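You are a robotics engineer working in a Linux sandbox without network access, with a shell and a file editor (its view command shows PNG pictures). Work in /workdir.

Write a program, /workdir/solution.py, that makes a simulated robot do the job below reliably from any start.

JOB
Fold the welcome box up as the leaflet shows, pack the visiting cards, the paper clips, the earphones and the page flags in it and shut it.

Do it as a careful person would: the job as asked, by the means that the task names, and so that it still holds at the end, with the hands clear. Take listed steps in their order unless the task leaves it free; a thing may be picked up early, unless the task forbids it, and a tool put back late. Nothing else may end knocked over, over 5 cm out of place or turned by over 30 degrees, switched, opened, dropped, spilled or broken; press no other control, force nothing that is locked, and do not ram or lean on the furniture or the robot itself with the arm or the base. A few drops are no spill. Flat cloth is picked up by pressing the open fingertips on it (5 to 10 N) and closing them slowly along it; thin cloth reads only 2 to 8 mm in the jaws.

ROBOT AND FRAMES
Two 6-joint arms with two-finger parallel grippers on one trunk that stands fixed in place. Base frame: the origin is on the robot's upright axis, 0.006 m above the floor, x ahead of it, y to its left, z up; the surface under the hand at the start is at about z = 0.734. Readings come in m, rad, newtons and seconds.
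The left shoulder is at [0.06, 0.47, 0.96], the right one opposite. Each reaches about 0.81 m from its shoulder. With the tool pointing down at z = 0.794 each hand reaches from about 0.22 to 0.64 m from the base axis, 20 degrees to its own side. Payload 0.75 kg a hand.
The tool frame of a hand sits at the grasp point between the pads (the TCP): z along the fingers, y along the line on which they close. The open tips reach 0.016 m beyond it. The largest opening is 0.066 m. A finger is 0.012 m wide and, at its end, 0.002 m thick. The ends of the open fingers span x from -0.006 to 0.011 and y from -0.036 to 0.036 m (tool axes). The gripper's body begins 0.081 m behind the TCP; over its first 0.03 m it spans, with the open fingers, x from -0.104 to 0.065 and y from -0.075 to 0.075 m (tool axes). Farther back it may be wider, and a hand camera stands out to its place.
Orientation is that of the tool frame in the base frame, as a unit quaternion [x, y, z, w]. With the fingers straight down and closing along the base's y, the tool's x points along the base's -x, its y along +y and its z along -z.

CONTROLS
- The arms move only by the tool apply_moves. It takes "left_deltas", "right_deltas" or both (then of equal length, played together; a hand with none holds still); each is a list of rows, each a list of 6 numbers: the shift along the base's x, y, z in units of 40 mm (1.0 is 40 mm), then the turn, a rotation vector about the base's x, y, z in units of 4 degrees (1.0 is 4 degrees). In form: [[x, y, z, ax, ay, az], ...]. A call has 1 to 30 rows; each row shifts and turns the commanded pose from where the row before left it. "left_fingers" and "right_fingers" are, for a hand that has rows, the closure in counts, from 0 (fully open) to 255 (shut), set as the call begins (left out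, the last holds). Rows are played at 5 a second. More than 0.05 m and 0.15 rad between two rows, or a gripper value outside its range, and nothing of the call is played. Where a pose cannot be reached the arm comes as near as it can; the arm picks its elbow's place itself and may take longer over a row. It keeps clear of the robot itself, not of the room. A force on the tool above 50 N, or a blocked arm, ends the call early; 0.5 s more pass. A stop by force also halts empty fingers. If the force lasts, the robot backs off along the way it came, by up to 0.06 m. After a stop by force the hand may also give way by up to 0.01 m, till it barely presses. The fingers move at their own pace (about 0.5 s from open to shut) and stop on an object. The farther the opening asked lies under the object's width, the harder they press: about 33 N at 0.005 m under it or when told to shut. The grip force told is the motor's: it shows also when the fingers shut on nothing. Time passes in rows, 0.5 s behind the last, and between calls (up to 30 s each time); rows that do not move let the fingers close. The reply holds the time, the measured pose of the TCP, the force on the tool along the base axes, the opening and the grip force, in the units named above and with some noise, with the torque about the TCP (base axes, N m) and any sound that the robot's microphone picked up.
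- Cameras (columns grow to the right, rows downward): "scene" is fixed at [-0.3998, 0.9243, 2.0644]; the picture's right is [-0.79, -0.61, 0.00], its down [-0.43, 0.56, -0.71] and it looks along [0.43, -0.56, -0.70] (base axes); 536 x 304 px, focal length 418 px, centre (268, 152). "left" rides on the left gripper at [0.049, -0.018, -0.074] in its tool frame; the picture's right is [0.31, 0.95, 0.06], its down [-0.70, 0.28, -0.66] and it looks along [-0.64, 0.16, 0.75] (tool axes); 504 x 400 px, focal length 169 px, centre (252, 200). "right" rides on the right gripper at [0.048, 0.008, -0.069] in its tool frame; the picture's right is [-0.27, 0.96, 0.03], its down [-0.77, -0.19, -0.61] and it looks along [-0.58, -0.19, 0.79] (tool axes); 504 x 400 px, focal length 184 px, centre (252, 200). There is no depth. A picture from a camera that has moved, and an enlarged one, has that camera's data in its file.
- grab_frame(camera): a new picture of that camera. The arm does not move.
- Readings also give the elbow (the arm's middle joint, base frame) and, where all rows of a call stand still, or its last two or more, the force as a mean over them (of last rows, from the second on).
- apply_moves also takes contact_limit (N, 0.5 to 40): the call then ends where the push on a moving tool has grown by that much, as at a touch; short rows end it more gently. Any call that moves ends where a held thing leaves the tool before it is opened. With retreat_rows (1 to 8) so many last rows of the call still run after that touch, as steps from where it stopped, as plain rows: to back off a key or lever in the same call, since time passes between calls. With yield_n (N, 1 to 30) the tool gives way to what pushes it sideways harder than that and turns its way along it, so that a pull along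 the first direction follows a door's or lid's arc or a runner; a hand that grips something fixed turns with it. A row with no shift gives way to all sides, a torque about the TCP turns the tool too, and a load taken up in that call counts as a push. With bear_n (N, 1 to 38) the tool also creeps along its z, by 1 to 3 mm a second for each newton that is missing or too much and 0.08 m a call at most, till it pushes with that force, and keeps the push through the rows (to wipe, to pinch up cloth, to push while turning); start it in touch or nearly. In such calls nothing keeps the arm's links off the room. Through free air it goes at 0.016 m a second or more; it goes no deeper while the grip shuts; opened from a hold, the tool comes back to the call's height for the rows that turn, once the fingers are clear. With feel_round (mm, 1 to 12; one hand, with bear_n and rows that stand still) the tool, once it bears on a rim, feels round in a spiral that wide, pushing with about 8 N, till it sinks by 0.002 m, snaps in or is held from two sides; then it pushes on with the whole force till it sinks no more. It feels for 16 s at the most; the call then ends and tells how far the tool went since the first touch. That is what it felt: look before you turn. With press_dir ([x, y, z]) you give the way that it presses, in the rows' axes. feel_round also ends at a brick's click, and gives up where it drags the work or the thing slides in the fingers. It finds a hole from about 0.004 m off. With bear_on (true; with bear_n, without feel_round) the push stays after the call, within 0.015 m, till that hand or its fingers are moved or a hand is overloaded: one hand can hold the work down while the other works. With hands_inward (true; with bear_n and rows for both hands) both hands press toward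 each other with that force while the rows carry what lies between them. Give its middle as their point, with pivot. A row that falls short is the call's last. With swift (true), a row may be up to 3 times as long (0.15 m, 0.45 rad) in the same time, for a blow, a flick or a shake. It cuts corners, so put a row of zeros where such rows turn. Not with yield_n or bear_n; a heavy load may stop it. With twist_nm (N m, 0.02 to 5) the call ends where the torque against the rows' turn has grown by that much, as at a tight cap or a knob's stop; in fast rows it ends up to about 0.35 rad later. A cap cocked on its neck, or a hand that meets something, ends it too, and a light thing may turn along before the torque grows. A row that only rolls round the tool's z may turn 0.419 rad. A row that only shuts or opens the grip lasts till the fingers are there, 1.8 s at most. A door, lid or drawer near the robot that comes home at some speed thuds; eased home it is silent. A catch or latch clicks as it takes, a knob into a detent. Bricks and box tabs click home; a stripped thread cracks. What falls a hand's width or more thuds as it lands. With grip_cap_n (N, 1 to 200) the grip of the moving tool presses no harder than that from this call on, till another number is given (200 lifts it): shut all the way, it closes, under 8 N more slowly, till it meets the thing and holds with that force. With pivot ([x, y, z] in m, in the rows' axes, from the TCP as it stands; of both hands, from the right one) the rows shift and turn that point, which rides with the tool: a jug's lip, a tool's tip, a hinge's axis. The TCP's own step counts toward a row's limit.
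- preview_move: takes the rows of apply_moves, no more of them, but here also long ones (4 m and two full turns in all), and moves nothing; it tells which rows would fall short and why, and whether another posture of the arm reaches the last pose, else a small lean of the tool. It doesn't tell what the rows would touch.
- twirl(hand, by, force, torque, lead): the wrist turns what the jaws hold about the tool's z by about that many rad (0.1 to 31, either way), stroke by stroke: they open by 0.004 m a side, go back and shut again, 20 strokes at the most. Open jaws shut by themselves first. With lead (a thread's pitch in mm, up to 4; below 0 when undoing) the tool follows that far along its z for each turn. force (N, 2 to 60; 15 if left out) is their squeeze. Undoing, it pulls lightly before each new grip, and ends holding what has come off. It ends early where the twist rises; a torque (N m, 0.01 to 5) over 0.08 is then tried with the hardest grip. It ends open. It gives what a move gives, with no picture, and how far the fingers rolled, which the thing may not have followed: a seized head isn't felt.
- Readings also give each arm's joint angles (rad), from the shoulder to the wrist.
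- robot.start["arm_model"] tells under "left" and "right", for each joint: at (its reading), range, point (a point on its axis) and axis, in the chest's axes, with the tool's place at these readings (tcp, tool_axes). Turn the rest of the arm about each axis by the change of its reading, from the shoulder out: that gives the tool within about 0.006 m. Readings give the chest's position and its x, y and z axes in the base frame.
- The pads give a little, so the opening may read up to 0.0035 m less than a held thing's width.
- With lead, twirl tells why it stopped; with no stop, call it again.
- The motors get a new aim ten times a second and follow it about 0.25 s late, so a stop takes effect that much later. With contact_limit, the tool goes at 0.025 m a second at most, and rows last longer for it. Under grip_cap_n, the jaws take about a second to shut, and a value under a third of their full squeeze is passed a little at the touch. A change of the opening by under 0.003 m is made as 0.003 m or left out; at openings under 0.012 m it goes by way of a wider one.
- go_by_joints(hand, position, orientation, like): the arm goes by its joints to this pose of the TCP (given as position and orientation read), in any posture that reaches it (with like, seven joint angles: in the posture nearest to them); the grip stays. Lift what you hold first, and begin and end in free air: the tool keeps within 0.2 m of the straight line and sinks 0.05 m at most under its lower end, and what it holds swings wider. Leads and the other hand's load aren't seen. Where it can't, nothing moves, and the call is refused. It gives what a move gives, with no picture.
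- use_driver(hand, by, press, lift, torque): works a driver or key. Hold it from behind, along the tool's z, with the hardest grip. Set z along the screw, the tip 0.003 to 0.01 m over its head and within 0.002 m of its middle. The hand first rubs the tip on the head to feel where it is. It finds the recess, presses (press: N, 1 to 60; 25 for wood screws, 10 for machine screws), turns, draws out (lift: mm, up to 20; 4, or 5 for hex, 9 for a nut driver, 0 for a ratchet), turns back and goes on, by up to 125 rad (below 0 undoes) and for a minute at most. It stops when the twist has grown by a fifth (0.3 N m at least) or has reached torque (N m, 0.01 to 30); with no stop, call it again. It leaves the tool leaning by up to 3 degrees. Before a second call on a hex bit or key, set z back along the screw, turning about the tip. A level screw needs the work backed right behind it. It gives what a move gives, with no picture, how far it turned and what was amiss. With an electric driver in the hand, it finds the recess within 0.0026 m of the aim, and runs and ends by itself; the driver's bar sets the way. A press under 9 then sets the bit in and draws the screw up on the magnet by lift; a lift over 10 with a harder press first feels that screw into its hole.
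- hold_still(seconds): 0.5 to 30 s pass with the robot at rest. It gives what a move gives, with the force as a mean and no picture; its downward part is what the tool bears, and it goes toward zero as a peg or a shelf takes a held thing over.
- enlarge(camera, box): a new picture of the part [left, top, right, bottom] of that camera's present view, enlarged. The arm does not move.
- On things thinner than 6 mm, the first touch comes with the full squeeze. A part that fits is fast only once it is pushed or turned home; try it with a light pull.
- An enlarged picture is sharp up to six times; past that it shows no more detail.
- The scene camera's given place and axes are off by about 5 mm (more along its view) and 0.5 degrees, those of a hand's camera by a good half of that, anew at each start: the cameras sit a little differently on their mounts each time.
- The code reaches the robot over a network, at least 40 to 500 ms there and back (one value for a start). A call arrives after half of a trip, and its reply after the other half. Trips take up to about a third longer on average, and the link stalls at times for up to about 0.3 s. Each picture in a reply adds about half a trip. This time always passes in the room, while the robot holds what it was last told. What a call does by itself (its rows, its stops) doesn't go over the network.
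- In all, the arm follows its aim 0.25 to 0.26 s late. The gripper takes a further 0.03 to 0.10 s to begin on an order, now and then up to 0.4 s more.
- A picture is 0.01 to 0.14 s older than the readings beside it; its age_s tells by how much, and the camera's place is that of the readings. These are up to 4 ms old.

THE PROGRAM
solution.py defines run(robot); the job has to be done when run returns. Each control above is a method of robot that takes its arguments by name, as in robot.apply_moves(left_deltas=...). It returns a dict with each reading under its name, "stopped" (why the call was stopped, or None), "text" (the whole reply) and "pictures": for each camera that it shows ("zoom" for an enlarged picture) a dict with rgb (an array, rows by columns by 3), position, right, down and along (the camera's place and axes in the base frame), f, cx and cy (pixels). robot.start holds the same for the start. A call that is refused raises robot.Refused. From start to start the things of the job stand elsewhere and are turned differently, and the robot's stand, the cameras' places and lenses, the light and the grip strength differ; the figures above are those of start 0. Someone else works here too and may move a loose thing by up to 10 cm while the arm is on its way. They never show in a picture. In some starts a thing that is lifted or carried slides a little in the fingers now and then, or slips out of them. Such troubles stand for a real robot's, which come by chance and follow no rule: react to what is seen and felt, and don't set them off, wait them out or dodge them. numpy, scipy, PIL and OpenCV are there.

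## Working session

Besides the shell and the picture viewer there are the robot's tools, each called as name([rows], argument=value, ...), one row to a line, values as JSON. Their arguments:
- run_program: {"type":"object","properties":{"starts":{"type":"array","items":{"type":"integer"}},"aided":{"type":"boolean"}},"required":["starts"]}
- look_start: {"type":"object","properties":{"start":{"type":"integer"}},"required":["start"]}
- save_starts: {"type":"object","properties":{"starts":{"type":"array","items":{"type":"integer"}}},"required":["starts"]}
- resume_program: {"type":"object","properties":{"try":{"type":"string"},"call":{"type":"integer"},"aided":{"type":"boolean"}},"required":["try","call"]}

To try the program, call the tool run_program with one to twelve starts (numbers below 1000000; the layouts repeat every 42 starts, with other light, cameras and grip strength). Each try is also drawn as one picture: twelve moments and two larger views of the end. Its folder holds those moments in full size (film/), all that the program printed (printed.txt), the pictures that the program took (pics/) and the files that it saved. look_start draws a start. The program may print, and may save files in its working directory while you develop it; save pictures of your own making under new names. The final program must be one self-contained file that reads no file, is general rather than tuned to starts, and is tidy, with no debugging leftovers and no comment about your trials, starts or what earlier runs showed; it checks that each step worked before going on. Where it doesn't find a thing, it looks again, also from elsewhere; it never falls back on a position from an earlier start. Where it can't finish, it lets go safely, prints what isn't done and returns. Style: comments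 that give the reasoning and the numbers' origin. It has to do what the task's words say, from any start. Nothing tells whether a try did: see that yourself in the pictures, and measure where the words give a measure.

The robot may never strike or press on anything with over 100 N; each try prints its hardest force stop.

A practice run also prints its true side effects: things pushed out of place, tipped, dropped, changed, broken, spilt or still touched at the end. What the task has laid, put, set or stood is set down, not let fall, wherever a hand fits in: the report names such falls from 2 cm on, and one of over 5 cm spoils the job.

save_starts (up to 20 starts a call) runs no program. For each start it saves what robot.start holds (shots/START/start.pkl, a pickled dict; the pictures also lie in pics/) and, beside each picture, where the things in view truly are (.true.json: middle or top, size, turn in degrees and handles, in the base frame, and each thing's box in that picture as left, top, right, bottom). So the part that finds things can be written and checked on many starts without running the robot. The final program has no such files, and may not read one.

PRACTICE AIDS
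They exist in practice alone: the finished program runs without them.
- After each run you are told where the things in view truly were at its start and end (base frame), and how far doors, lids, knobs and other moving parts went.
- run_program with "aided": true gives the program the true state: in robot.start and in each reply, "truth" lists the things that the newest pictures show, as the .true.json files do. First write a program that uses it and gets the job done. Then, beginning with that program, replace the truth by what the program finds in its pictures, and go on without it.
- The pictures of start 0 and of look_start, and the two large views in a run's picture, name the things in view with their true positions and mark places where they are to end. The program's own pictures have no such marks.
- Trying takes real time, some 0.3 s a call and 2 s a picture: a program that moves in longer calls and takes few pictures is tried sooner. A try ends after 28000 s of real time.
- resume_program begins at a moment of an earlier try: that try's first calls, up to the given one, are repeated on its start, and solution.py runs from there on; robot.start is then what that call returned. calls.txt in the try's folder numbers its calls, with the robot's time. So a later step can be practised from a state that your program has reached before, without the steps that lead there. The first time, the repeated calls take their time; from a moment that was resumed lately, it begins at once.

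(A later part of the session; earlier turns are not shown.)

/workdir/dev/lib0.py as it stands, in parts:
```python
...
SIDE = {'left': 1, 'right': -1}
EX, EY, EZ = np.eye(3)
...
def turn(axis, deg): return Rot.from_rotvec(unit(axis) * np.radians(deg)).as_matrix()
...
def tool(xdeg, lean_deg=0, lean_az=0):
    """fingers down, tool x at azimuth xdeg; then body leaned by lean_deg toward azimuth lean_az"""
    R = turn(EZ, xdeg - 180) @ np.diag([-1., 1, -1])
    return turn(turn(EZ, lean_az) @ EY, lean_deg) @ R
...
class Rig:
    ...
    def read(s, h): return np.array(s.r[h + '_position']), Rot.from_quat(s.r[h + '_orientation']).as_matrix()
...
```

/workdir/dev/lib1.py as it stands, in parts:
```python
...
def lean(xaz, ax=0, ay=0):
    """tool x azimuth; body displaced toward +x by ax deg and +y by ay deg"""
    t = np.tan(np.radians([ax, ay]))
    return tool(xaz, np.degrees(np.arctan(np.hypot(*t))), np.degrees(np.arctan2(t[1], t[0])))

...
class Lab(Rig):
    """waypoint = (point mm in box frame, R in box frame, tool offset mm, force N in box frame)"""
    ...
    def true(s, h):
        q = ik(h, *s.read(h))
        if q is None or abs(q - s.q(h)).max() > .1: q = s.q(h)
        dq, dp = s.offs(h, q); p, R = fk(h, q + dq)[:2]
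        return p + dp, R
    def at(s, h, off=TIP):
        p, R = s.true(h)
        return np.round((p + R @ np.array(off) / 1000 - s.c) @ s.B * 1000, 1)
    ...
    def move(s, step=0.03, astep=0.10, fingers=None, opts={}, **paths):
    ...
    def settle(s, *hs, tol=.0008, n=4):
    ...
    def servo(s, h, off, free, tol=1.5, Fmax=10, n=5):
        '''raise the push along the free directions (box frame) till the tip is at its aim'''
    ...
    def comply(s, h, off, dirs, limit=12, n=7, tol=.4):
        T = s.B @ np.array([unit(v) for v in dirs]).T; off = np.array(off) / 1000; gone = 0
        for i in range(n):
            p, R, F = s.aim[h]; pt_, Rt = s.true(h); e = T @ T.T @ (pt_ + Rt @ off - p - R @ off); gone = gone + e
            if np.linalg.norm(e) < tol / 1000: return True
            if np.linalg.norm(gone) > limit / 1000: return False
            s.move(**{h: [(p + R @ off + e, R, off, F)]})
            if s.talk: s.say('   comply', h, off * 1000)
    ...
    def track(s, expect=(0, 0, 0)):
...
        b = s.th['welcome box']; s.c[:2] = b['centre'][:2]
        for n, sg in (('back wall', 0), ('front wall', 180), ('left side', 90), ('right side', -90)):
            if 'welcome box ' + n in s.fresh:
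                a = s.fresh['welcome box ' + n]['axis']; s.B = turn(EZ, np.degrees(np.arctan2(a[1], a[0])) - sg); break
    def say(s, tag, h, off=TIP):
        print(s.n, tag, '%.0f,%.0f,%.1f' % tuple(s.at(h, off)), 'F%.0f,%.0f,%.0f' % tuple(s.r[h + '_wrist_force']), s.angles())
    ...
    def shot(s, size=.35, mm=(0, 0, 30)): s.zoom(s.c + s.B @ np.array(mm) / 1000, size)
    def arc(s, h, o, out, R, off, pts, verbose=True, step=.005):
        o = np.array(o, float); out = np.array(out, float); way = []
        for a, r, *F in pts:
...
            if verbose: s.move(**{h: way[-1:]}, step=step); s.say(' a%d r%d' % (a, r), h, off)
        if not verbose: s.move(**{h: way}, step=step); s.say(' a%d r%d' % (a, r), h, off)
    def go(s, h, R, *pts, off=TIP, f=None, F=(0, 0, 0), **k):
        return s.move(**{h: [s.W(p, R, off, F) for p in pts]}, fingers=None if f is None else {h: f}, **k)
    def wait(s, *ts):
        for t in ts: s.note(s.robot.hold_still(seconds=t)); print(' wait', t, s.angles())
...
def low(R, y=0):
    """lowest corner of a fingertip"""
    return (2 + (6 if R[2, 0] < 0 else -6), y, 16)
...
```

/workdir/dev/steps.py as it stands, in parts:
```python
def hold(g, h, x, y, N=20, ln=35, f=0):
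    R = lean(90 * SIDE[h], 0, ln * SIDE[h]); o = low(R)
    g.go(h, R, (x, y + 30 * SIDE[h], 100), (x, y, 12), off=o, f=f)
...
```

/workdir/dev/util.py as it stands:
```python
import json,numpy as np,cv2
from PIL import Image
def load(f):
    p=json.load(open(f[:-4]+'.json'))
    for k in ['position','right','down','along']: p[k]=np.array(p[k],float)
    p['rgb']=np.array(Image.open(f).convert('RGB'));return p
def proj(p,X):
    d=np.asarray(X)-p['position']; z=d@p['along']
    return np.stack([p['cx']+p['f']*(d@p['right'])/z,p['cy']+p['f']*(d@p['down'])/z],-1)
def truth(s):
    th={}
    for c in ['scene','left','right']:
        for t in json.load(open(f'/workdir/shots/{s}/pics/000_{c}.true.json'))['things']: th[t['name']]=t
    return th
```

```bash
cd /workdir && cat dev/lib0.py dev/lib1.py
```

```text
import pickle, time
import cv2
import numpy as np
from scipy.spatial.transform import Rotation as Rot
np.set_printoptions(precision=4, suppress=True, linewidth=200)
HANDS = ('left', 'right')
SIDE = {'left': 1, 'right': -1}
EX, EY, EZ = np.eye(3)
def unit(v):
    v = np.asarray(v, float); return v / np.linalg.norm(v)
def turn(axis, deg): return Rot.from_rotvec(unit(axis) * np.radians(deg)).as_matrix()
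def rotvec(R): return Rot.from_matrix(R).as_rotvec()
LO = np.array([-3.054, -1.815, 0.035, -3.054, -1.832, -3.054]); HI = np.array([3.054, 1.221, 3.106, 3.054, 2.199, 3.054])
MIR = np.diag([1., -1, 1])
def ik(hand, p, R):
    if hand == 'left': p, R = MIR @ p, MIR @ R @ MIR
    w = p - 0.1997 * R[:, 2] - [0.06, -0.47, 0.96]
    q1 = np.arctan2(w[1], w[0]); r = np.hypot(w[0], w[1]); d = np.linalg.norm(w)
    a, b = np.hypot(.06, .3), .3
    if d > a + b: return None
    el = np.arctan2(w[2], r)
    up = el + np.arccos((a*a + d*d - b*b) / (2*a*d)); fo = el - np.arccos((b*b + d*d - a*a) / (2*b*d))
    q2 = np.arctan2(.3, .06) - up; q3 = np.pi/2 - fo - q2
    M = (turn(EZ, np.degrees(q1)) @ turn(EY, np.degrees(-fo))).T @ R @ turn(EY, -90)
    q4, q5, q6 = Rot.from_matrix(M).as_euler('XYX')
    return np.array([q1, q2, q3, q4, q5, q6])
def tool(xdeg, lean_deg=0, lean_az=0):
    """fingers down, tool x at azimuth xdeg; then body leaned by lean_deg toward azimuth lean_az"""
    R = turn(EZ, xdeg - 180) @ np.diag([-1., 1, -1])
    return turn(turn(EZ, lean_az) @ EY, lean_deg) @ R
def proj(p, X):
    d = np.asarray(X) - p['position']; z = d @ p['along']
    return np.stack([p['cx'] + p['f'] * (d @ p['right']) / z, p['cy'] + p['f'] * (d @ p['down']) / z], -1)
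class Rig:
    def __init__(s, robot, cmd=None):
        s.robot = robot; s.r = robot.start
        s.cmd = cmd or {h: s.read(h) for h in HANDS}
        s.sc = robot.start['pictures'].get('scene')
        s.th = {}
        s.note(s.r)
    def note(s, r):
        t = r.get('truth') or []
        if isinstance(t, dict): t = t['things']
        s.fresh = {x['name']: x for x in t}
        s.th.update(s.fresh)
    def read(s, h): return np.array(s.r[h + '_position']), Rot.from_quat(s.r[h + '_orientation']).as_matrix()
    def q(s, h): return np.delete(s.r[h + '_joint angles'], 2)
    def move(s, step=0.04, astep=0.12, fingers=None, opts={}, **paths):
        n = max(len(v) for v in paths.values())
        rows = {h: [] for h in paths}; cur = {h: s.cmd[h] for h in paths}
        for i in range(n):
            tg = {h: v[min(i, len(v) - 1)] for h, v in paths.items()}
            d = {h: (tg[h][0] - cur[h][0], rotvec(tg[h][1] @ cur[h][1].T)) for h in paths}
            k = max(1, *[int(np.ceil(max(np.linalg.norm(a) / step, np.linalg.norm(b) / astep))) for a, b in d.values()])
            for h in paths:
                rows[h] += [list(map(float, np.r_[d[h][0] / .04, np.degrees(d[h][1]) / 4] / k))] * k
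                q = ik(h, *tg[h])
                if q is None or (q < LO).any() or (q > HI).any(): print('UNREACH', h, tg[h][0], q)
            cur = tg
        N = len(next(iter(rows.values())))
        for i in range(0, N, 30):
            kw = {h + '_deltas': rows[h][i:i + 30] for h in paths}
            for h, f in (fingers or {}).items(): kw[h + '_fingers'] = f
            s.r = s.robot.apply_moves(**kw, **opts); s.note(s.r)
            extra = [l for l in s.r['text'].split('\n') if not l.startswith(('left_', 'right_', 'clock', 'chest', 'left joints', 'right joints'))]
            if extra: print('   !!', extra)
            if s.r['stopped']:
                print('   STOP', s.r['stopped'])
                for h in paths: s.cmd[h] = s.read(h)
                return False
        s.cmd.update(cur); return True
    def zoom(s, X, size):
        if s.sc is None: s.sc = s.robot.grab_frame(camera='scene')['pictures']['scene']
        sc = s.sc; u, v = proj(sc, X); h = size / 2 * sc['f'] / ((X - sc['position']) @ sc['along'])
        r = s.robot.enlarge(camera='scene', box=[int(max(0, u - h * 1.76)), int(max(0, v - h)), int(min(536, u + h * 1.76)), int(min(304, v + h))])
        s.note(r); return r['pictures']['zoom']
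    def grab(s, c):
        r = s.robot.grab_frame(camera=c); s.note(r); return r['pictures'][c]
    def angles(s):
        sh = {'left side': 'LS', 'right side': 'RS', 'left front ear': 'LF', 'right front ear': 'RF', 'left back ear': 'LB', 'right back ear': 'RB', 'front wall': 'FW', 'wall top': 'WT', 'inner wall': 'IW', 'back wall': 'BW', 'lid': 'LID', 'left lid wing': 'LW', 'right lid wing': 'RW', 'lid flap': 'FL'}
        o = ' '.join('%s%.0f' % (b, s.fresh['welcome box ' + a]['now']) for a, b in sh.items() if 'welcome box ' + a in s.fresh and abs(s.fresh['welcome box ' + a]['now']) > 0.4)
        b = s.fresh.get('welcome box')
        return o + (' box %s %s t%s' % (b['centre'], b['yaw'], b['tilt']) if b else '')
    def pr(s, tag, *hs):
        o = '%s t%.0f ' % (tag, s.r['clock'])
        for h in hs: o += '%s e%s F%s ' % (h[0], np.round((s.read(h)[0] - s.cmd[h][0]) * 1000, 1), s.r[h + '_wrist_force'])
        print(o + s.angles())
def fk(hand, q):
    d = np.degrees(q); R1 = turn(EZ, d[0]); S = np.array([.06, -.47, .96]); R2 = R1 @ turn(EY, d[1]); E = S + R2 @ [.06, 0, .3]
    R3 = R2 @ turn(EY, d[2] - 90); W = E + R3 @ [.3, 0, 0]; R4 = R3 @ turn(EX, d[3]); R5 = R4 @ turn(EY, d[4])
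    ax = np.array([EZ, R1[:, 1], R1[:, 1], R3[:, 0], R4[:, 1], R5[:, 0]]); pt = np.array([S, S, E, W, W, W]); T = W + .1997 * R5[:, 0]
    ms = [((S + E) / 2, .8, 1), (E + (W - E) * .45, 1.1, 2), (W + (T - W) * .42, .8, 5)]
    tau = np.array([sum(np.cross(p - pt[j], -9.81 * m * EZ) @ ax[j] for p, m, k in ms if k >= j) for j in range(6)])
    R = R5 @ turn(EX, d[5]) @ turn(EY, 90)
    if hand == 'left': T, R = MIR @ T, MIR @ R @ MIR
    if hand == 'left': ax = -ax @ MIR; pt = pt @ MIR
    return T, R, tau, ax, pt
CAL = {16: dict(left=[-5.9, 4.0, -7.5, 23.8, -9.2, 23.7, -0.0, -6.0, -5.2, -2.9, -2.5, 0.1, -2.8, 2.0, -1.2, -0.1, 0.0, -2.8, -5.9], right=[-13.4, 1.5, -7.8, 46.3, -12.1, -42.3, 4.7, -0.4, -3.6, -0.8, -3.7, -0.1, -3.4, -4.0, -3.7, 0.0, -0.0, -4.9, -2.4], box=([0.3665, -0.0171, 0.7478], -2.35)),
 12: dict(left=[13.5, 0.9, -0.4, -47.7, 16.0, -32.5, 1.2, -2.1, 1.1, -3.9, -4.3, 0.6, 2.4, -2.4, -2.8, 0.1, -0.2, -3.3, -6.0], right=[5.3, 1.7, 1.4, -21.4, 4.4, 67.2, 1.1, 3.0, -2.5, -2.4, -2.5, 0.3, 1.4, 1.1, 0.2, 0.0, -0.3, -4.5, -4.0], box=([0.4034, -0.0115, 0.7418], -13.2))}
def lean(xaz, ax=0, ay=0):
    """tool x azimuth; body displaced toward +x by ax deg and +y by ay deg"""
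    t = np.tan(np.radians([ax, ay]))
    return tool(xaz, np.degrees(np.arctan(np.hypot(*t))), np.degrees(np.arctan2(t[1], t[0])))

DEAD = np.array([3, 14, 9, 4, 3.5, 6]) / 1000; SAG = np.array([0, 2.5, 2.1, 15, 15, 0]) / 1000; KP = np.array([80, 265, 227, 78, 37, 10.4])
TIP = (2, 0, 16)
class Lab(Rig):
    """waypoint = (point mm in box frame, R in box frame, tool offset mm, force N in box frame)"""
    def __init__(s, robot, n):
        s.cal = CAL[n]; s.c = np.array(s.cal['box'][0]); s.B = turn(EZ, s.cal['box'][1]); s.n = 0
        super().__init__(robot); s.log = []; s.states = {}; s.holder = None; s.off = {h: np.zeros(3) for h in HANDS}; s.op = {h: 33 for h in HANDS}
        s.cmd = {h: (fk(h, s.q(h) - SAG * fk(h, s.q(h))[2])[0], tool(180)) for h in HANDS}
        s.qd = {h: s.q(h) for h in HANDS}; s.sg = {h: np.zeros(6) for h in HANDS}; s.bias = {h: np.zeros(6) for h in HANDS}
        s.aim = {h: s.true(h) + (np.zeros(3),) for h in HANDS}
        if STATE: s.__dict__.update(pickle.loads(STATE)); s.note(s.r)
    def note(s, r):
        super().note(r)
        if hasattr(s, 'aim') and r is not s.robot.start: s.n += 1; s.save()
    def save(s):
        s.states[s.n] = pickle.dumps({k: s.__dict__[k] for k in ('cmd', 'qd', 'sg', 'bias', 'aim', 'c', 'B', 'n', 'holder', 'off')} | dict(sc={k: v for k, v in s.sc.items() if k != 'rgb'}))
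        pickle.dump((s.states, s.log), open('state.pkl', 'wb'))
    def offs(s, h, q):
        x = np.array(s.cal[h]) / 1000
        return x[:6] + np.r_[0, x[15:], 0] * fk(h, q)[2], x[12:15]
    def true(s, h):
        q = ik(h, *s.read(h))
        if q is None or abs(q - s.q(h)).max() > .1: q = s.q(h)
        dq, dp = s.offs(h, q); p, R = fk(h, q + dq)[:2]
        return p + dp, R
    def at(s, h, off=TIP):
        p, R = s.true(h)
        return np.round((p + R @ np.array(off) / 1000 - s.c) @ s.B * 1000, 1)
    def W(s, mm, R, off=TIP, F=(0, 0, 0)):
        return s.c + s.B @ np.array(mm) / 1000, s.B @ R, np.array(off) / 1000, s.B @ np.array(F, float)
    def row(s, h):
        q = s.qd[h]; T, R, tau, ax, pt = fk(h, q); F = s.aim[h][2]
        dead = DEAD * np.array([1, .45 + .55 * abs(tau[1]) / 8, 1, 1, 1, 1])
        qc = q - SAG * tau + dead * s.sg[h] + np.cross(ax, T + R @ s.off[h] - pt) @ F / KP + s.bias[h]
        if (qc < LO).any() or (qc > HI).any() or qc[2] < .35 or qc[4] < .3:
            if getattr(s, 'w2', 0) != s.n: print('UNREACH', s.n, h, np.round((T - s.c) @ s.B * 1000), qc.round(2))
            s.w2 = s.n
        return fk(h, qc)[:2]
    def delta(s, h, pose):
        p, R = pose; p0, R0 = s.cmd[h]; s.cmd[h] = pose
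        return list(map(float, np.r_[(p - p0) / .04, np.degrees(rotvec(R @ R0.T)) / 4]))
    def move(s, step=0.03, astep=0.10, fingers=None, opts={}, **paths):
        rows = {h: [] for h in paths}
        for i in range(max(len(v) for v in paths.values())):
            seg = {}
            for h, v in paths.items():
                p, R, off, F = v[min(i, len(v) - 1)]; p0, R0, F0 = s.aim[h]
                s.off[h] = off; seg[h] = (p0 + R0 @ off, p, R0, rotvec(R @ R0.T), off, F0, F)
            k = max(1, *[int(np.ceil(max(np.linalg.norm(v[1] - v[0]) / step, np.linalg.norm(v[3]) / astep, np.linalg.norm(v[6] - v[5]) / 3))) for v in seg.values()])
            for t in np.arange(1, k + 1) / k:
                for h, (p0, p, R0, w, off, F0, F) in seg.items():
                    R = Rot.from_rotvec(w * t).as_matrix() @ R0; T = p0 + (p - p0) * t - R @ off
                    s.aim[h] = T, R, F0 + (F - F0) * t
                    q = ik(h, T - np.array(s.cal[h][12:15]) / 1000, R)
                    if q is None: raise Exception('unreachable %s %s' % (h, (T + R @ off - s.c) @ s.B))
                    q = q - s.offs(h, q)[0]
                    s.sg[h] = np.clip(s.sg[h] + (q - s.qd[h]) / .0008, -1, 1); s.bias[h] = s.bias[h] * np.exp(-abs(q - s.qd[h]) / .15); s.qd[h] = q
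                    rows[h].append(s.row(h))
                if s.holder and s.holder not in paths:
                    k2 = s.holder; s.aim[k2] = s.aim[k2][:2] + (np.r_[-.8 * s.aim[h][2][:2], s.aim[k2][2][2]],); rows.setdefault(k2, []).append(s.row(k2))
                if type(s.robot).__name__ == 'R': s.check(fingers)
        return s.play(rows, fingers, opts)
    def check(s, fingers):
        from scipy.spatial import cKDTree
        s.op.update({h: 33 * (1 - f / 255) for h, f in (fingers or {}).items()})
        C = {h: cloud(h, ik(h, *s.aim[h][:2]), s.op[h]) for h in HANDS}
        d = cKDTree(np.vstack(C['left'])).query(np.vstack(C['right']))[0].min() * 1000
        z = min(C[h][1][:, 2].min() - s.c[2] for h in HANDS) * 1000
        pf = min([np.maximum(C[h][1][:, 0] - .185, C[h][1][:, 2] - .83).min() for h in HANDS]) * 1000
        if min(d, z, pf) < 12 and getattr(s, 'warned', 0) != s.n: s.warned = s.n; print('WARN', s.n, 'hands %d table %d platform %d' % (d, z, pf), [np.round((s.aim[h][0] - s.c) @ s.B * 1000) for h in HANDS])
    def play(s, rows, fingers=None, opts={}):
        for i in range(0, len(next(iter(rows.values()))), 30):
            kw = {h + '_deltas': [s.delta(h, p) for p in rows[h][i:i + 30]] for h in rows}
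            for h, f in (fingers or {}).items(): kw[h + '_fingers'] = f
            s.r = s.robot.apply_moves(**kw, **opts); s.note(s.r)
            if type(s.robot).__name__ == 'R':
                for h in HANDS: p, R = fk(h, s.qd[h])[:2]; s.r.update({h + '_position': p, h + '_orientation': Rot.from_matrix(R).as_quat(), h + '_joint angles': np.insert(s.qd[h], 2, 0)})
            extra = [l for l in s.r['text'].split('\n') if not l.startswith(('left_', 'right_', 'clock', 'chest', 'left joints', 'right joints'))]
            if extra: print('   !!', extra)
            if s.r['stopped']:
                if 'left the tool' not in s.r['stopped']: raise Exception(s.r['stopped'])
                print('F', s.r['left_wrist_force'], [np.round((s.read(h)[0] - s.cmd[h][0]) * 1000, 1) for h in HANDS])
                for h in rows: s.cmd[h] = s.read(h)
                k = int(s.r['stopped'].split('row ')[1].split()[0]) - 1
                s.play({h: v[i + k:] for h, v in rows.items()}, fingers, opts)
                print('F', s.r['left_wrist_force'], [np.round((s.read(h)[0] - s.cmd[h][0]) * 1000, 1) for h in HANDS]); return
        for h in rows: s.log.append((h, s.cmd[h], s.read(h), s.q(h), s.sg[h].copy(), s.aim[h][2], s.qd[h]))
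    def settle(s, *hs, tol=.0008, n=4):
        for i in range(n):
            rows = {}
            for h in hs:
                if np.linalg.norm(s.true(h)[0] - s.aim[h][0]) < tol: continue
                e = s.qd[h] - ik(h, *s.read(h)); big = abs(e) * [.6, .6, .4, .2, .2, .04] > tol / 2
                s.bias[h] += np.where(big & (np.sign(e) == s.sg[h]), np.clip(e, -.008, .008), 0); s.sg[h] = np.where(big, np.sign(e), s.sg[h])
                rows[h] = [s.row(h)]
            if not rows: break
            s.play(rows)
    def servo(s, h, off, free, tol=1.5, Fmax=10, n=5):
        '''raise the push along the free directions (box frame) till the tip is at its aim'''
        T = s.B @ np.array([unit(v) for v in free]).T; off = np.array(off) / 1000
        for i in range(n):
            p, R, F = s.aim[h]; pt_, Rt = s.true(h); e = T.T @ (p + R @ off - pt_ - Rt @ off)
            if np.linalg.norm(e) < tol / 1000: return True
            _, _, _, ax, pt = fk(h, s.qd[h]); J = np.cross(ax, p + R @ off - pt); K = np.linalg.inv(J.T @ (J / KP[:, None]))
            f0 = T.T @ F; d = T.T @ K @ T @ e; f = f0 + d * np.clip(np.linalg.norm(d), 1, 3) / np.linalg.norm(d)
            if np.linalg.norm(f) > Fmax:
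                if np.linalg.norm(f0) > Fmax - .1: return False
                f *= Fmax / np.linalg.norm(f)
            s.move(**{h: [(p + R @ off, R, off, F + T @ (f - f0))]})
            if s.talk: s.say('   servo %s' % f.round(1), h, off * 1000)
        return False
    def comply(s, h, off, dirs, limit=12, n=7, tol=.4):
        T = s.B @ np.array([unit(v) for v in dirs]).T; off = np.array(off) / 1000; gone = 0
        for i in range(n):
            p, R, F = s.aim[h]; pt_, Rt = s.true(h); e = T @ T.T @ (pt_ + Rt @ off - p - R @ off); gone = gone + e
            if np.linalg.norm(e) < tol / 1000: return True
            if np.linalg.norm(gone) > limit / 1000: return False
            s.move(**{h: [(p + R @ off + e, R, off, F)]})
            if s.talk: s.say('   comply', h, off * 1000)
    talk = False
    def track(s, expect=(0, 0, 0)):
        if type(s.robot).__name__ == 'R': s.c = s.c + s.B @ np.array(expect) / 1000; return
        b = s.th['welcome box']; s.c[:2] = b['centre'][:2]
        for n, sg in (('back wall', 0), ('front wall', 180), ('left side', 90), ('right side', -90)):
            if 'welcome box ' + n in s.fresh:
                a = s.fresh['welcome box ' + n]['axis']; s.B = turn(EZ, np.degrees(np.arctan2(a[1], a[0])) - sg); break
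    def say(s, tag, h, off=TIP):
        print(s.n, tag, '%.0f,%.0f,%.1f' % tuple(s.at(h, off)), 'F%.0f,%.0f,%.0f' % tuple(s.r[h + '_wrist_force']), s.angles())
    def angles(s):
        now = super().angles().split(' box')[0].split(); old = getattr(s, 'old', []); s.old = now
        o = ' '.join(a for a in now if a not in old); b = s.fresh.get('welcome box')
        if b:
            v = '%s y%d t%d' % (np.round((np.array(b['centre']) - s.c) * 1000).astype(int), b['yaw'], b['tilt'])
            if v != getattr(s, 'lastbox', None): o += ' box' + v
            s.lastbox = v
        return o
    def shot(s, size=.35, mm=(0, 0, 30)): s.zoom(s.c + s.B @ np.array(mm) / 1000, size)
    def arc(s, h, o, out, R, off, pts, verbose=True, step=.005):
        o = np.array(o, float); out = np.array(out, float); way = []
        for a, r, *F in pts:
            F = F + [0, 0, 0]; Ra = R(a) if callable(R) else R; d = np.cos(np.radians(a)) * out + np.sin(np.radians(a)) * EZ
            way.append(s.W(o + r * d, Ra, off, -F[0] * d - F[1] * EZ + F[2] * np.cross(np.cross(out, EZ), d)))
            if verbose: s.move(**{h: way[-1:]}, step=step); s.say(' a%d r%d' % (a, r), h, off)
        if not verbose: s.move(**{h: way}, step=step); s.say(' a%d r%d' % (a, r), h, off)
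    def go(s, h, R, *pts, off=TIP, f=None, F=(0, 0, 0), **k):
        return s.move(**{h: [s.W(p, R, off, F) for p in pts]}, fingers=None if f is None else {h: f}, **k)
    def wait(s, *ts):
        for t in ts: s.note(s.robot.hold_still(seconds=t)); print(' wait', t, s.angles())
    def park(s, *hs):
        s.move(**{h: [(np.array([.38, .40 if h == 'left' else -.55, 1.0]), tool(180), np.zeros(3), np.zeros(3))] for h in hs or HANDS})
def low(R, y=0):
    """lowest corner of a fingertip"""
    return (2 + (6 if R[2, 0] < 0 else -6), y, 16)
def _box(x0, x1, y0, y1, z0, z1, st=8):
    g = np.stack(np.meshgrid(*[np.linspace(a, b, int(abs(b - a) / st) + 2) for a, b in ((x0, x1), (y0, y1), (z0, z1))], indexing='ij'), -1)
    m = np.ones(g.shape[:3], bool); m[1:-1, 1:-1, 1:-1] = False
    return g[m]
BODY = np.vstack([_box(-18, 20, -75, 75, -98, -72), _box(38, 72, -30, 30, -105, -65), _box(-112, -36, -23, 23, -135, -95), _box(-36, 22, -35, 35, -200, -100)])
def cloud(h, q, o):
    T, R, tau, ax, pt = fk(h, q); f = []
    for s in range(0, 89, 4):
        for y in (o + .1 * s, o + min(.47 * s, 17 + .3 * (s - 36), 25.5)):
            for x in np.linspace(max(-2 - .36 * s, -26), min(8 + .3 * s, 28), 4): f += [(x, y, 16 - s), (x, -y, 16 - s)]
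    arm = (pt[3] + (pt[2] - pt[3]) * np.linspace(0, 1, 20)[:, None])[:, None] + np.vstack([np.eye(3), -np.eye(3)]) * .03
    return T + np.array(f) / 1000 @ R.T, np.vstack([T + BODY / 1000 @ R.T, arm.reshape(-1, 3)])
```

```bash
cd /workdir && cat dev/steps.py dev/e1.py mk.sh p.sh v.sh
```

```text
def hold(g, h, x, y, N=20, ln=35, f=0):
    R = lean(90 * SIDE[h], 0, ln * SIDE[h]); o = low(R)
    g.go(h, R, (x, y + 30 * SIDE[h], 100), (x, y, 12), off=o, f=f)
    g.go(h, R, (x, y, 2), off=o, step=.003); g.go(h, R, (x, y, 2), off=o, F=(0, 0, -N)); g.say('hold', h, o); g.track(); g.holder = h
def unhold(g, h, back=120):
    p, R, F = g.aim[h]; g.holder = None
    g.move(**{h: [(p, R, np.zeros(3), np.zeros(3)), (p + g.B @ [0, .02 * SIDE[h], .09], R, np.zeros(3), np.zeros(3)), (p + g.B @ [0, back / 1000 * SIDE[h], .11], R, np.zeros(3), np.zeros(3))]})
def pry(g, h, hinge, out, R, L, top=32, Ft=4):
    out = np.array(out, float); o = low(R, 33 * np.sign(R[:, 1] @ out)); O = np.array([*hinge, 0.]); al = np.cross(out, EZ)
    A = lambda *p, **k: g.arc(h, O, out, R, o, p, verbose=False, **k)
    g.go(h, R, O + out * (L + 5) + EZ * 90, O + out * (L + 5) + EZ * 8, off=o, f=0); g.settle(h)
    A((-1, L + 5, 0, 3), step=.003); O[2] = g.at(h, o)[2]
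    A((0, L + 4, 8, 3), step=.003); g.comply(h, o, [out]); O += out * (out @ (g.at(h, o) - O) - L)
    A((10, L, 8, 0, Ft), (top, L, 8, 0, Ft + 1), step=.004); g.servo(h, o, [turn(al, top) @ EZ], tol=2, Fmax=12)
    A((top - 5, L + 8), (3, L + 8)); g.servo(h, o, [EZ], tol=1.5, Fmax=4)
    return O, o
def fold(g, h, hinge, out, R, L, over, r=39, wait=0, tag=''):
    O, o = pry(g, h, hinge, out, R, L); al = np.cross(out, EZ)
    A = lambda *p, **k: g.arc(h, O, out, R, o, p, verbose=False, **k)
    A((4, L - 5, 3), (15, L - 5, 5, 0, 3), (30, L - 7, 4, 0, 4), (45, L - 10, 1, 0, 4), step=.004)
    A(*[(a, r, 0, 0, 3) for a in range(60, 121, 15)]); g.track(); A((over, r, 0, 0, 4)); g.servo(h, o, [turn(al, over) @ EZ], tol=1.5, Fmax=10); g.say('over', h, o)
    if wait: g.wait(wait)
    A((over - 20, r + 4), (110, r + 10), (80, L + 8), step=.01)
    g.go(h, R, O + out * 15 + EZ * 90, off=o); g.say(tag, h, o); g.track()
def side(g, sx):
    fold(g, 'left', (86.5 * sx, 55), EX * sx, turn(EY, 10 * sx) @ turn(EX, -23 - 13 * sx) @ tool(90), 49, 134, wait=15, tag='side')
def ear(g, h, sx, over=118):
    sy = SIDE[h]
    R = lambda a: turn(EY, 10 * sx * np.clip(1.5 - a / 90, 0, 1)) @ turn(EX, -sy * (28 if sx > 0 else 8 + a / 10)) @ tool(90 * sy + sx * sy * np.clip(15 + a / 2, 0, 45))
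    k = np.sign(R(0)[0, 1]) * sx; o = (3, 15 * k, 16)
    P = lambda a, r=50, z=13, o=o: g.W((sx * (90 - r * np.sin(np.radians(a))), sy * (78 + r * np.cos(np.radians(a))), z), R(a), o)
    g.go(h, R(-30), (126 * sx, 122 * sy, 90), (124 * sx, 122 * sy, 35), (116 * sx, 122 * sy, 14), off=(3, 33 * k, 16), f=0)
    g.move(**{h: [P(-5, 44, 13, (3, 33 * k, 16))]}, step=.008); g.say('ear', h, o)
    g.move(**{h: [P(a, 44 + a / 22, 13 + a / 12) for a in [*range(20, over, 14), over]]}, step=.008, fingers={h: 140}); g.say('ear', h, o); g.wait(4)
    g.move(**{h: [P(over - 30, 48, 28), P(75, 46, 35), P(70, 44, 90)]}, step=.015); g.say('ear', h, o); g.track()
def front(g):
    h = 'right'
    O, o = pry(g, h, (0, -81.6), -EY, turn(EX, 12) @ tool(180), 102.7, top=28, Ft=2)
    R = lambda l: turn(EX, l) @ tool(180)
    g.go(h, R(12), (0, -200, 50), off=o); g.go(h, R(30), (0, -205, 50), f=255); g.go(h, R(30), (0, -195, 4))
    g.arc(h, (0, -81.6, 0), -EY, R(30), TIP, [(2, 98, 2), (15, 97, 3, 0, 2), (30, 94, 2, 0, 2), (45, 90, 1, 0, 2)], verbose=False)
    g.arc(h, (0, -81.6, 0), -EY, R(30), TIP, [(a, 90, 0, 0, 2) for a in (60, 75, 85)])
def pin_ears(g, ln=60, s=45):
    h = 'left'; R = lean(90, 0, ln); o = (8 + .32 * s, 0, 16 - s)
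    g.go(h, R, (0, 84, 110), (0, 84, 66), off=o, f=0); g.settle(h)
    g.go(h, R, (0, 84, 48), off=o, F=(0, -2, -8), step=.003); g.comply(h, o, [EZ]); g.say('pin', h, o)
    for i, w in enumerate(range(60, 20, -6)):
        z = g.at(h, o)[2]
        g.go(h, R, (0, 81 - 3 * i, z - 2), off=o, f=int(255 * (1 - w / 66)), F=(0, -2, -8), step=.003); g.say('pin %.0f' % (g.r['left_opening'] * 1000), h, o)
        if g.fresh.get('welcome box left side', {'now': 0})['now'] > 90: break
    g.holder = h; g.track()
def roll(g, fw=80, r=36):
    h = 'right'; R = lambda l: turn(EX, l) @ tool(180); D = lambda a: np.array([-np.cos(np.radians(a)), np.sin(np.radians(a))]); f0 = 3
    for f, wt, iw, l in ((fw, 35, 10, 30), (fw, 55, 15, 28), (fw, 75, 15, 24), (fw, 90, 20, 20), (fw, 92, 38, 14), (fw, 92, 53, 8), (fw, 92, 66, 5), (88, 92, 78, 4), (90, 90, 90, 4)):
        top = [-81.6, 1.5] + 49.3 * D(f); y, z = top + 6.5 * D(f + wt) + r * D(f + wt + iw) + 2 * D(f + wt + iw - 90)
        w = (y - top[0] + 2.5) / np.cos(np.radians(l)); o = (3, w / 2, 16); t = np.r_[0, D(f + wt + iw + 90)]
        g.go(h, R(l), (0, y, z), off=o, f=int(255 * (1 - w / 66)), step=.004, F=t * f0 * [1, t[1] > 0, 1]); g.servo(h, o, [EX, EY, EZ], tol=2.5, Fmax=10)
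        g.say('roll%d %d,%d %.0f/%.0f' % (wt + iw, y, z, w, g.r[h + '_opening'] * 1000), h, o)
        if g.at(h, o)[2] > z + 15: break
    else: g.go(h, R(l), *[(0, y, z)] * 3, off=o, f=255, step=.004); g.say('shut %.1f' % (g.r[h + '_opening'] * 1000), h, o)
    g.go(h, R(l), (0, y, z + 1), (0, y, z + 2), (0, y, z + 3), (0, y, 100), off=o, f=60, step=.01); g.say('open', h)
def drag(g, h, R, d, N=8):
    o = low(R); goal = g.c + g.B @ np.array(d) / 1000
    for i in range(3):
        e = (goal - g.c) @ g.B * 1000; p = g.at(h, o) * [1, 1, 0] + [0, 0, 2]
        if np.linalg.norm(e) < 8: break
        g.go(h, R, p, p + e, off=o, F=unit(e) * .45 * N - N * EZ, step=.008); g.track(e); g.say('drag', h, o)
    g.go(h, R, g.at(h, o) * [1, 1, 0] + [0, 0, 2], off=o, F=-20 * EZ); g.track()
def run(robot):
    g = Lab(robot, 16); h = 'right'; R = turn(EX, 5) @ tool(180); o = (3, 0, 16)
    g.go(h, R, (0, -78, 80), off=o); R = turn(EX, 5) @ tool(235); g.go(h, R, (0, -77, 60), off=o, f=255); g.settle(h)
    g.go(h, R, (0, -77, 52), off=o, F=(0, 0, -5), step=.003); g.say('top', h, o)
    g.go(h, R, (0, -77, 52), off=o, F=(0, 0, -25), step=.003); g.say('top', h, o); g.wait(8)
    g.go(h, R, (0, -77, 80), (0, -100, 110), off=o); g.say('top', h, o)
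    unhold(g, 'left', 220); g.say('free', h); g.track()
    hold(g, h, 0, 0, 8, 25); drag(g, h, lean(270, 0, -25), (0, -105, 0)); print(g.c)
    h = 'left'; R = lambda l: turn(EX, -l) @ tool(180)
    O, o = pry(g, h, (0, 81.5), EY, R(12), 244, top=25, Ft=0)
    g.say('pried', h); g.shot(.5, (0, 130, 30))
# usage: mk.sh exp start [run call]
python3 - "$@" <<'P'
import sys,pickle,glob
a=sys.argv
st=pickle.load(open(glob.glob('runs/%s*/state.pkl'%a[3])[0],'rb'))[0][int(a[4])] if len(a)>3 else None
open('solution.py','w').write(open('dev/lib0.py').read()+'STATE=%r\n'%st+open('dev/lib1.py').read()+open('dev/steps.py').read()+open('dev/%s.py'%a[1]).read())
P
python3 dev/dry.py $2 2>&1 | tail -n 6 | cut -c1-200
# head of the newest printed.txt (the part that run_program's reply cuts off)
f=$(ls -d runs/*/ | tail -n 1)printed.txt; head -c -1950 $f | tail -n ${1:-60}
d=$(ls -d runs/*/ | tail -1); python3 mont.py pics/m.png ${1:-3} ${2:-0.8} $(ls ${d}pics/*.png | grep -v /000_ | grep -v _scene)
```

```bash
cd /workdir && ls pics | head -60; ls runs/029_start16 runs/029_start16/pics runs/029_start16/film; cat dev/dry.py; python3 -c "
import json
d=json.load(open('shots/16/pics/000_scene.true.json')) if __import__('os').path.exists('shots/16/pics/000_scene.true.json') else None
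print(json.dumps(d)[:3500])"; ls shots/16 shots/16/pics
```

```text
m.png
m2.png
runs/029_start16:
calls.txt
film
film.png
pics
printed.txt
solution.py
state.pkl

runs/029_start16/film:
00_276s.png
01_276s.png
02_292s.png
03_292s.png
04_311s.png
05_311s.png
06_328s.png
07_328s.png
08_347s.png
09_347s.png
10_358s.png
11_358s.png

runs/029_start16/pics:
230_zoom.json
230_zoom.png
import sys,pickle,runpy,numpy as np,io,contextlib
sys.path.insert(0,'dev')
from util import truth
from scipy.spatial.transform import Rotation as Rot
n=int(sys.argv[1])
class R:
    Refused=KeyError; dry=1
    def __init__(s):
        s.start=pickle.load(open(f'shots/{n}/start.pkl','rb'));s.start['truth']=list(truth(n).values());s.r=dict(s.start);s.r['text']='clock'
    def apply_moves(s,**k):
        r=dict(s.r)
        for h in('left','right'):
            for row in k.get(h+'_deltas',[]):
                r[h+'_position']=np.array(r[h+'_position'])+np.array(row[:3])*.04
                r[h+'_orientation']=(Rot.from_rotvec(np.radians(row[3:])*4)*Rot.from_quat(r[h+'_orientation'])).as_quat()
        s.r=r;return r
    def preview_move(s,**k): return s.r
    def hold_still(s,**k): return s.r
    def grab_frame(s,**k): return s.r
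    def enlarge(s,**k): return dict(s.r,pictures={'zoom':s.r['pictures']['scene']})
b=io.StringIO()
with contextlib.redirect_stdout(b): runpy.run_path('solution.py')['run'](R())
print('\n'.join(l for l in b.getvalue().split('\n') if 'UNREACH' in l or 'WARN' in l)[:1500] or 'dry ok')
{"time_s": 0.0, "things": [{"name": "welcome box", "centre": [0.366, -0.017, 0.749], "size": [0.173, 0.163, 0.003], "yaw": -2.0, "tilt": 0, "foot_top_z": [0.748, 0.751], "box": [200, 173, 274, 221]}, {"name": "visiting cards", "centre": [0.567, 0.383, 0.758], "size": [0.088, 0.054, 0.02], "yaw": -18.0, "tilt": 0, "foot_top_z": [0.748, 0.768], "box": [204, 93, 227, 110]}, {"name": "welcome box inside", "top": [0.366, -0.015, 0.751], "size": [0.146, 0.126], "yaw": -2.0}, {"name": "paper clips", "centre": [0.58, -0.365, 0.757], "size": [0.061, 0.042, 0.019], "yaw": 79.0, "tilt": 0, "foot_top_z": [0.748, 0.766], "box": [354, 212, 379, 237]}, {"name": "earphones", "centre": [0.421, -0.372, 0.759], "size": [0.065, 0.046, 0.023], "yaw": 132.0, "tilt": 0, "foot_top_z": [0.748, 0.77], "box": [320, 250, 345, 272]}, {"name": "page flags", "centre": [0.61, 0.256, 0.756], "size": [0.053, 0.044, 0.017], "yaw": 101.0, "tilt": 0, "foot_top_z": [0.748, 0.764]}, {"name": "welcome box back wall", "centre": [0.371, 0.089, 0.749], "moves": "turns", "axis": [1.0, -0.04, 0.0], "pivot": [0.37, 0.064, 0.749], "now": -0.0, "shut_open": [90.0, 0.0], "box": [193, 160, 229, 190]}, {"name": "welcome box left back ear", "centre": [0.26, 0.093, 0.749], "handles": [[0.27, 0.114, 0.749]], "moves": "turns", "axis": [1.0, -0.04, 0.0], "pivot": [0.258, 0.066, 0.749], "now": 0.0, "shut_open": [90.0, 0.0], "box": [182, 181, 200, 199]}, {"name": "welcome box lid", "centre": [0.375, 0.19, 0.749], "moves": "turns", "axis": [1.0, -0.04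, 0.0], "pivot": [0.372, 0.113, 0.749], "now": 0.0, "shut_open": [90.0, 0.0], "box": [171, 132, 221, 180]}, {"name": "welcome box left lid wing", "centre": [0.274, 0.197, 0.749], "handles": [[0.26, 0.209, 0.749]], "moves": "turns", "axis": [0.04, 1.0, 0.0], "pivot": [0.293, 0.193, 0.749], "now": 0.0, "shut_open": [90.0, 0.0], "box": [164, 154, 192, 181]}, {"name": "welcome box left side", "centre": [0.255, -0.013, 0.749], "moves": "turns", "axis": [0.04, 1.0, 0.0], "pivot": [0.28, -0.014, 0.749], "now": 0.0, "shut_open": [90.0, 0.0], "box": [188, 191, 226, 235]}, {"name": "welcome box right back ear", "centre": [0.482, 0.084, 0.749], "handles": [[0.478, 0.105, 0.749]], "moves": "turns", "axis": [1.0, -0.04, 0.0], "pivot": [0.481, 0.057, 0.749], "now": 0.0, "shut_open": [90.0, 0.0]}, {"name": "welcome box right lid wing", "centre": [0.476, 0.189, 0.749], "handles": [[0.49, 0.2, 0.749]], "moves": "turns", "axis": [-0.04, -1.0, 0.0], "pivot": [0.457, 0.187, 0.749], "now": 0.0, "shut_open": [90.0, 0.0]}, {"name": "welcome box lid flap", "centre": [0.379, 0.286, 0.749], "handles": [[0.379, 0.299, 0.749]], "moves": "turns", "axis": [1.0, -0.04, 0.0], "pivot": [0.378, 0.266, 0.749], "now": 0.0, "shut_open": [90.0, 0.0], "box": [170, 127, 208, 152]}, {"name": "welcome box inner wall", "centre": [0.36, -0.179, 0.749], "handles": [[0.359, -0.195, 0.749]], "moves": "turns", "axis": [-1.0, 0.04, 0.0], "pivot": [0.361, -0.154, 0.749], "now": 0.0, "shut_open": [90.0, 0.0], "box": [259, 207, 294, 239]}, {"name": "welcome box wall top", "centre": [0.361, -0.151, 0.749], "moves": "turns", "axis": [-1.0, 0.04, 0.0], "pivot": [0.361, -0.148, 0.749], "now": -0.0, "shut_open": [90.0, 0.0], "box": [259, 205, 284, 225]}]}
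shots/16:
pics
start.pkl

shots/16/pics:
000_left.json
000_left.png
000_left.true.json
000_right.json
000_right.png
000_right.true.json
000_scene.json
000_scene.png
000_scene.true.json
```

View /workdir/runs/029_start16/film.png

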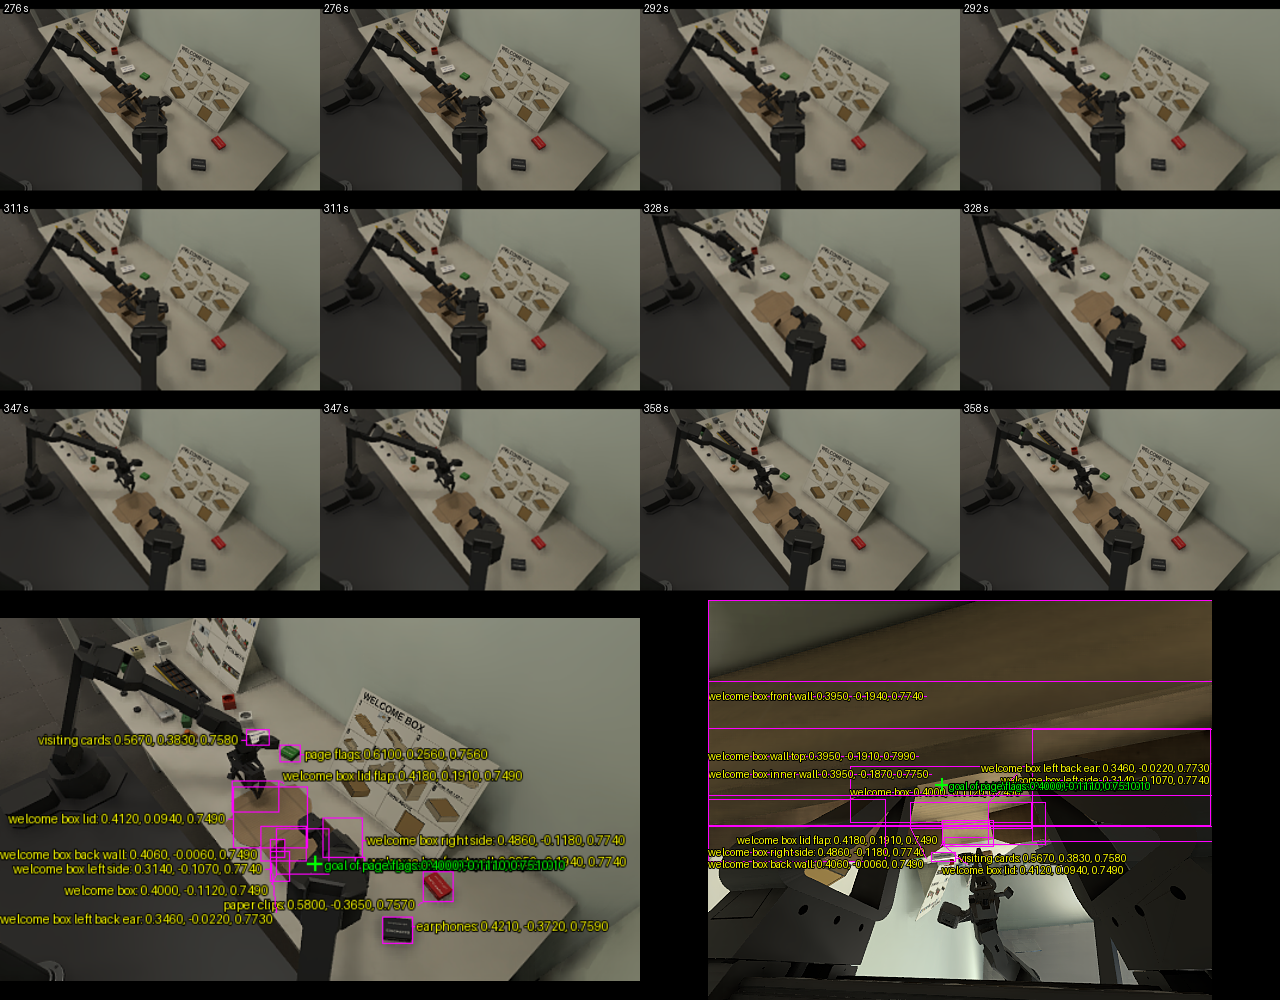

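View /workdir/runs/029_start16/pics/230_zoom.png

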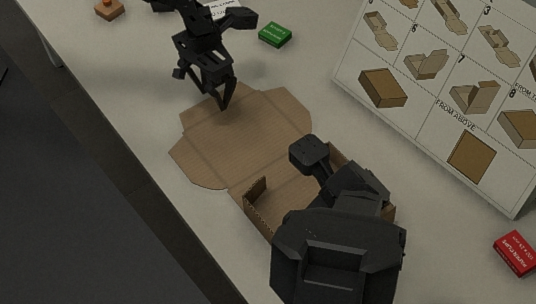

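```bash
cd /workdir && cat runs/029_start16/printed.txt | cut -c1-160
```

```text
164 top -3,-78,49.9 F2,2,8 LS92 RS92 RF90 LB101 RB96 FW90 WT81 IW98 box[1 0 1] y3 t0
165 top -3,-77,49.4 F5,6,26 WT86 IW94
 wait 8 
167 top 0,-96,116.2 F7,7,-1 FW89 box[ 0 -1  1] y2 t0
168 free 1,-96,116.1 F7,8,-2  box[ 0 -1  1] y3 t0
171 hold -4,3,2.3 F0,1,2 LB72 RB71 box[0 0 1] y3 t0
172 drag -3,-36,2.5 F6,6,-4  box[0 0 1] y0 t0
173 drag -2,-35,3.6 F5,5,-3  box[0 0 1] y-2 t0
[ 0.402  -0.107   0.7478]
180  a-1 r249 -2,331,-0.9 F-2,1,9  box[-1  0  1] y-4 t0
181  a0 r248 -5,312,3.6 F2,-0,-3  box[-2 -4  1] y-3 t0
182  a25 r244 -4,269,109.3 F0,1,-3 RB71
188  a3 r252 1,316,22.3 F1,-1,1  box[-2 -5  1] y-3 t0
190 pried -7,285,24.4 F1,-0,2 
```

```bash
cd /workdir && python3 - <<'P'
s=open('dev/steps.py').read()
a=s.index('def hold'); b=s.index('def side')
new='''def hold(g, h, x, y, N=20, ln=35, f=0):
    R = lean(90 * SIDE[h], 0, ln * SIDE[h]); o = low(R)
    g.go(h, R, (x, y, 100), (x, y, 12), off=o, f=f)
    g.go(h, R, (x, y, 1), off=o, step=.003); g.go(h, R, (x, y, 1), off=o, F=(0, 0, -N)); g.comply(h, o, [EZ]); g.say('hold', h, o); g.track(); g.holder = h
def unhold(g, h, back=120):
    p, R, F = g.aim[h]; g.holder = None
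    g.move(**{h: [(p, R, np.zeros(3), np.zeros(3)), (p + g.B @ [0, .0 * SIDE[h], .09], R, np.zeros(3), np.zeros(3)), (p + g.B @ [0, back / 1000 * SIDE[h], .11], R, np.zeros(3), np.zeros(3))]})
def pry(g, h, hinge, out, R, L, top=32, Ft=4, f=0):
    out = np.array(out, float); o = low(R, (33 if f == 0 else -2) * np.sign(R[:, 1] @ out)); O = np.array([*hinge, 0.]); al = np.cross(out, EZ)
    A = lambda *p, **k: g.arc(h, O, out, R, o, p, verbose=False, **k)
    g.go(h, R, O + out * (L + 5) + EZ * 90, O + out * (L + 5) + EZ * 8, off=o, f=f); g.settle(h)
    A((-1, L + 5, 0, 4), step=.003); O[2] = g.at(h, o)[2]
    A((0, L + 2, 2, 4), (0, L, 5, 4), (0, L, 8, 4), step=.001); g.comply(h, o, [out]); O += out * (out @ (g.at(h, o) - O) - L)
    A((10, L, 8, 0, Ft), (top, L, 8, 0, Ft + 1), step=.004); g.servo(h, o, [turn(al, top) @ EZ], tol=2, Fmax=12)
    A((top - 5, L + 8), (3, L + 8)); g.servo(h, o, [EZ], tol=1.5, Fmax=4)
    return O, o
def fold(g, h, hinge, out, R, L, over, r=39, wait=0, tag='', f=0):
    O, o = pry(g, h, hinge, out, R, L, f=f); al = np.cross(out, EZ)
    A = lambda *p, **k: g.arc(h, O, out, R, o, p, verbose=False, **k)
    A((4, L - 5, 3), (15, L - 5, 5, 0, 3), (30, L - 7, 4, 0, 4), (45, L - 10, 1, 0, 4), step=.004)
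    A(*[(a, r, 0, 0, 3) for a in range(60, over - 5, 15)]); g.track(); A((over, r, 0, 0, 4)); g.servo(h, o, [turn(al, over) @ EZ], tol=1.5, Fmax=10); g.say('over', h, o)
    if wait: g.wait(wait)
    A((over - 20, r + 4), (110, r + 10), (80, L + 8), step=.01)
    g.go(h, R, O + out * 15 + EZ * 90, off=o); g.say(tag, h, o); g.track()
'''
open('dev/steps.py','w').write(s[:a]+new+s[b:]+open('dev/e1.py').read().split('def run')[0])
P
cat > dev/e1.py <<'P'
def run(robot):
    g = Lab(robot, 16)
    unhold(g, 'right', 0); g.track(); hold(g, 'right', 0, 168, 25, 25)
    for sx, ln in ((1, 20), (-1, 10)):
        g.go('left', tool(180), (0, 380, 150))
        fold(g, 'left', (82 * sx, 248), EX * sx, turn(EY, 10 * sx) @ turn(EX, -ln) @ tool(270), 41.3, 158, r=32, wait=15, tag='wing')
    g.go('left', tool(180), (0, 380, 150))
    fold(g, 'left', (0, 283.5), EY, turn(EX, -37) @ tool(180), 42, 160, r=33, wait=15, tag='flap', f=255)
    g.go('left', tool(180), (0, 380, 150)); g.shot(.4, (0, 150, 30))
P
sh mk.sh e1 16 029 174
```

```text
WARN 189 hands 10 table 47 platform 140 [array([ 64., 250.,  90.]), array([  0., 168.,  19.])]
WARN 197 hands 9 table 47 platform 87 [array([-48., 247.,  53.]), array([  0., 168.,  19.])]
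WARN 198 hands 3 table 47 platform 112 [array([-23., 247.,  33.]), array([  0., 168.,  19.])]
WARN 200 hands 1 table 47 platform 111 [array([-24., 247.,  39.]), array([  0., 168.,  19.])]
WARN 201 hands 1 table 47 platform 74 [array([-64., 247.,  90.]), array([  0., 168.,  19.])]
WARN 202 hands 5 table 47 platform 86 [array([-63., 255., 115.]), array([  0., 168.,  19.])]
```

```bash
cd /workdir && sed -i 's/((1, 20), (-1, 10))/((1, 24), (-1, 22))/' dev/e1.py && sh mk.sh e1 16 029 174; sed -i 's/((1, 24), (-1, 22))/((1, 24), (-1, 12))/; s/0, 168, 25, 25/10, 160, 25, 27/' dev/e1.py && sh mk.sh e1 16 029 174
```

```text
UNREACH 195 left [-92. 250.  43.] [0.79 0.34 2.15 0.58 0.25 1.72]
UNREACH 196 left [-101.  250.   24.] [0.82 0.41 2.16 0.74 0.23 1.58]
WARN 197 hands 10 table 47 platform 88 [array([-48., 250.,  52.]), array([  0., 168.,  19.])]
WARN 198 hands 2 table 47 platform 114 [array([-23., 250.,  33.]), array([  0., 168.,  19.])]
WARN 200 hands 0 table 47 platform 112 [array([-24., 250.,  39.]), array([  0., 168.,  19.])]
WARN 201 hands 11 table 47 platform 77 [array([-67., 250., 111.]), array([  0., 168.,  19.])]
WARN 185 hands 11 table 44 platform 147 [array([ 56., 251.,  52.]), array([ 10., 160.,  19.])]
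WARN 186 hands 8 table 44 platform 147 [array([ 23., 251.,  33.]), array([ 10., 160.,  19.])]
WARN 188 hands 6 table 44 platform 147 [array([ 24., 251.,  39.]), array([ 10., 160.,  19.])]
WARN 197 hands 9 table 44 platform 99 [array([-36., 247.,  49.]), array([ 10., 160.,  19.])]
WARN 198 hands 1 table 44 platform 113 [array([-23., 247.,  33.]), array([ 10., 160.,  19.])]
WARN 200 hands 1 table 44 platform 111 [array([-24., 247.,  39.]), array([ 10., 160.,  19.])]
```

```bash
cd /workdir && sed -i 's/def hold(g, h, x, y, N=20, ln=35, f=0):/def hold(g, h, x, y, N=20, ln=35, f=0, flip=1):/; s/R = lean(90 \* SIDE\[h\], 0, ln \* SIDE\[h\]); o = low(R)/R = lean(90 * SIDE[h] * flip, 0, ln * SIDE[h]); o = low(R)/' dev/steps.py && sed -i "s/hold(g, 'right', 10, 160, 25, 27)/g.go('right', lean(180, 0, -20), (0, 60, 130)); hold(g, 'right', 0, 165, 25, 34, flip=-1)/; s/(-1, 12)/(-1, 14)/" dev/e1.py && sh mk.sh e1 16 029 174
```

```text
WARN 199 hands 11 table 32 platform 113 [array([-23., 248.,  33.]), array([  0., 159.,  17.])]
```

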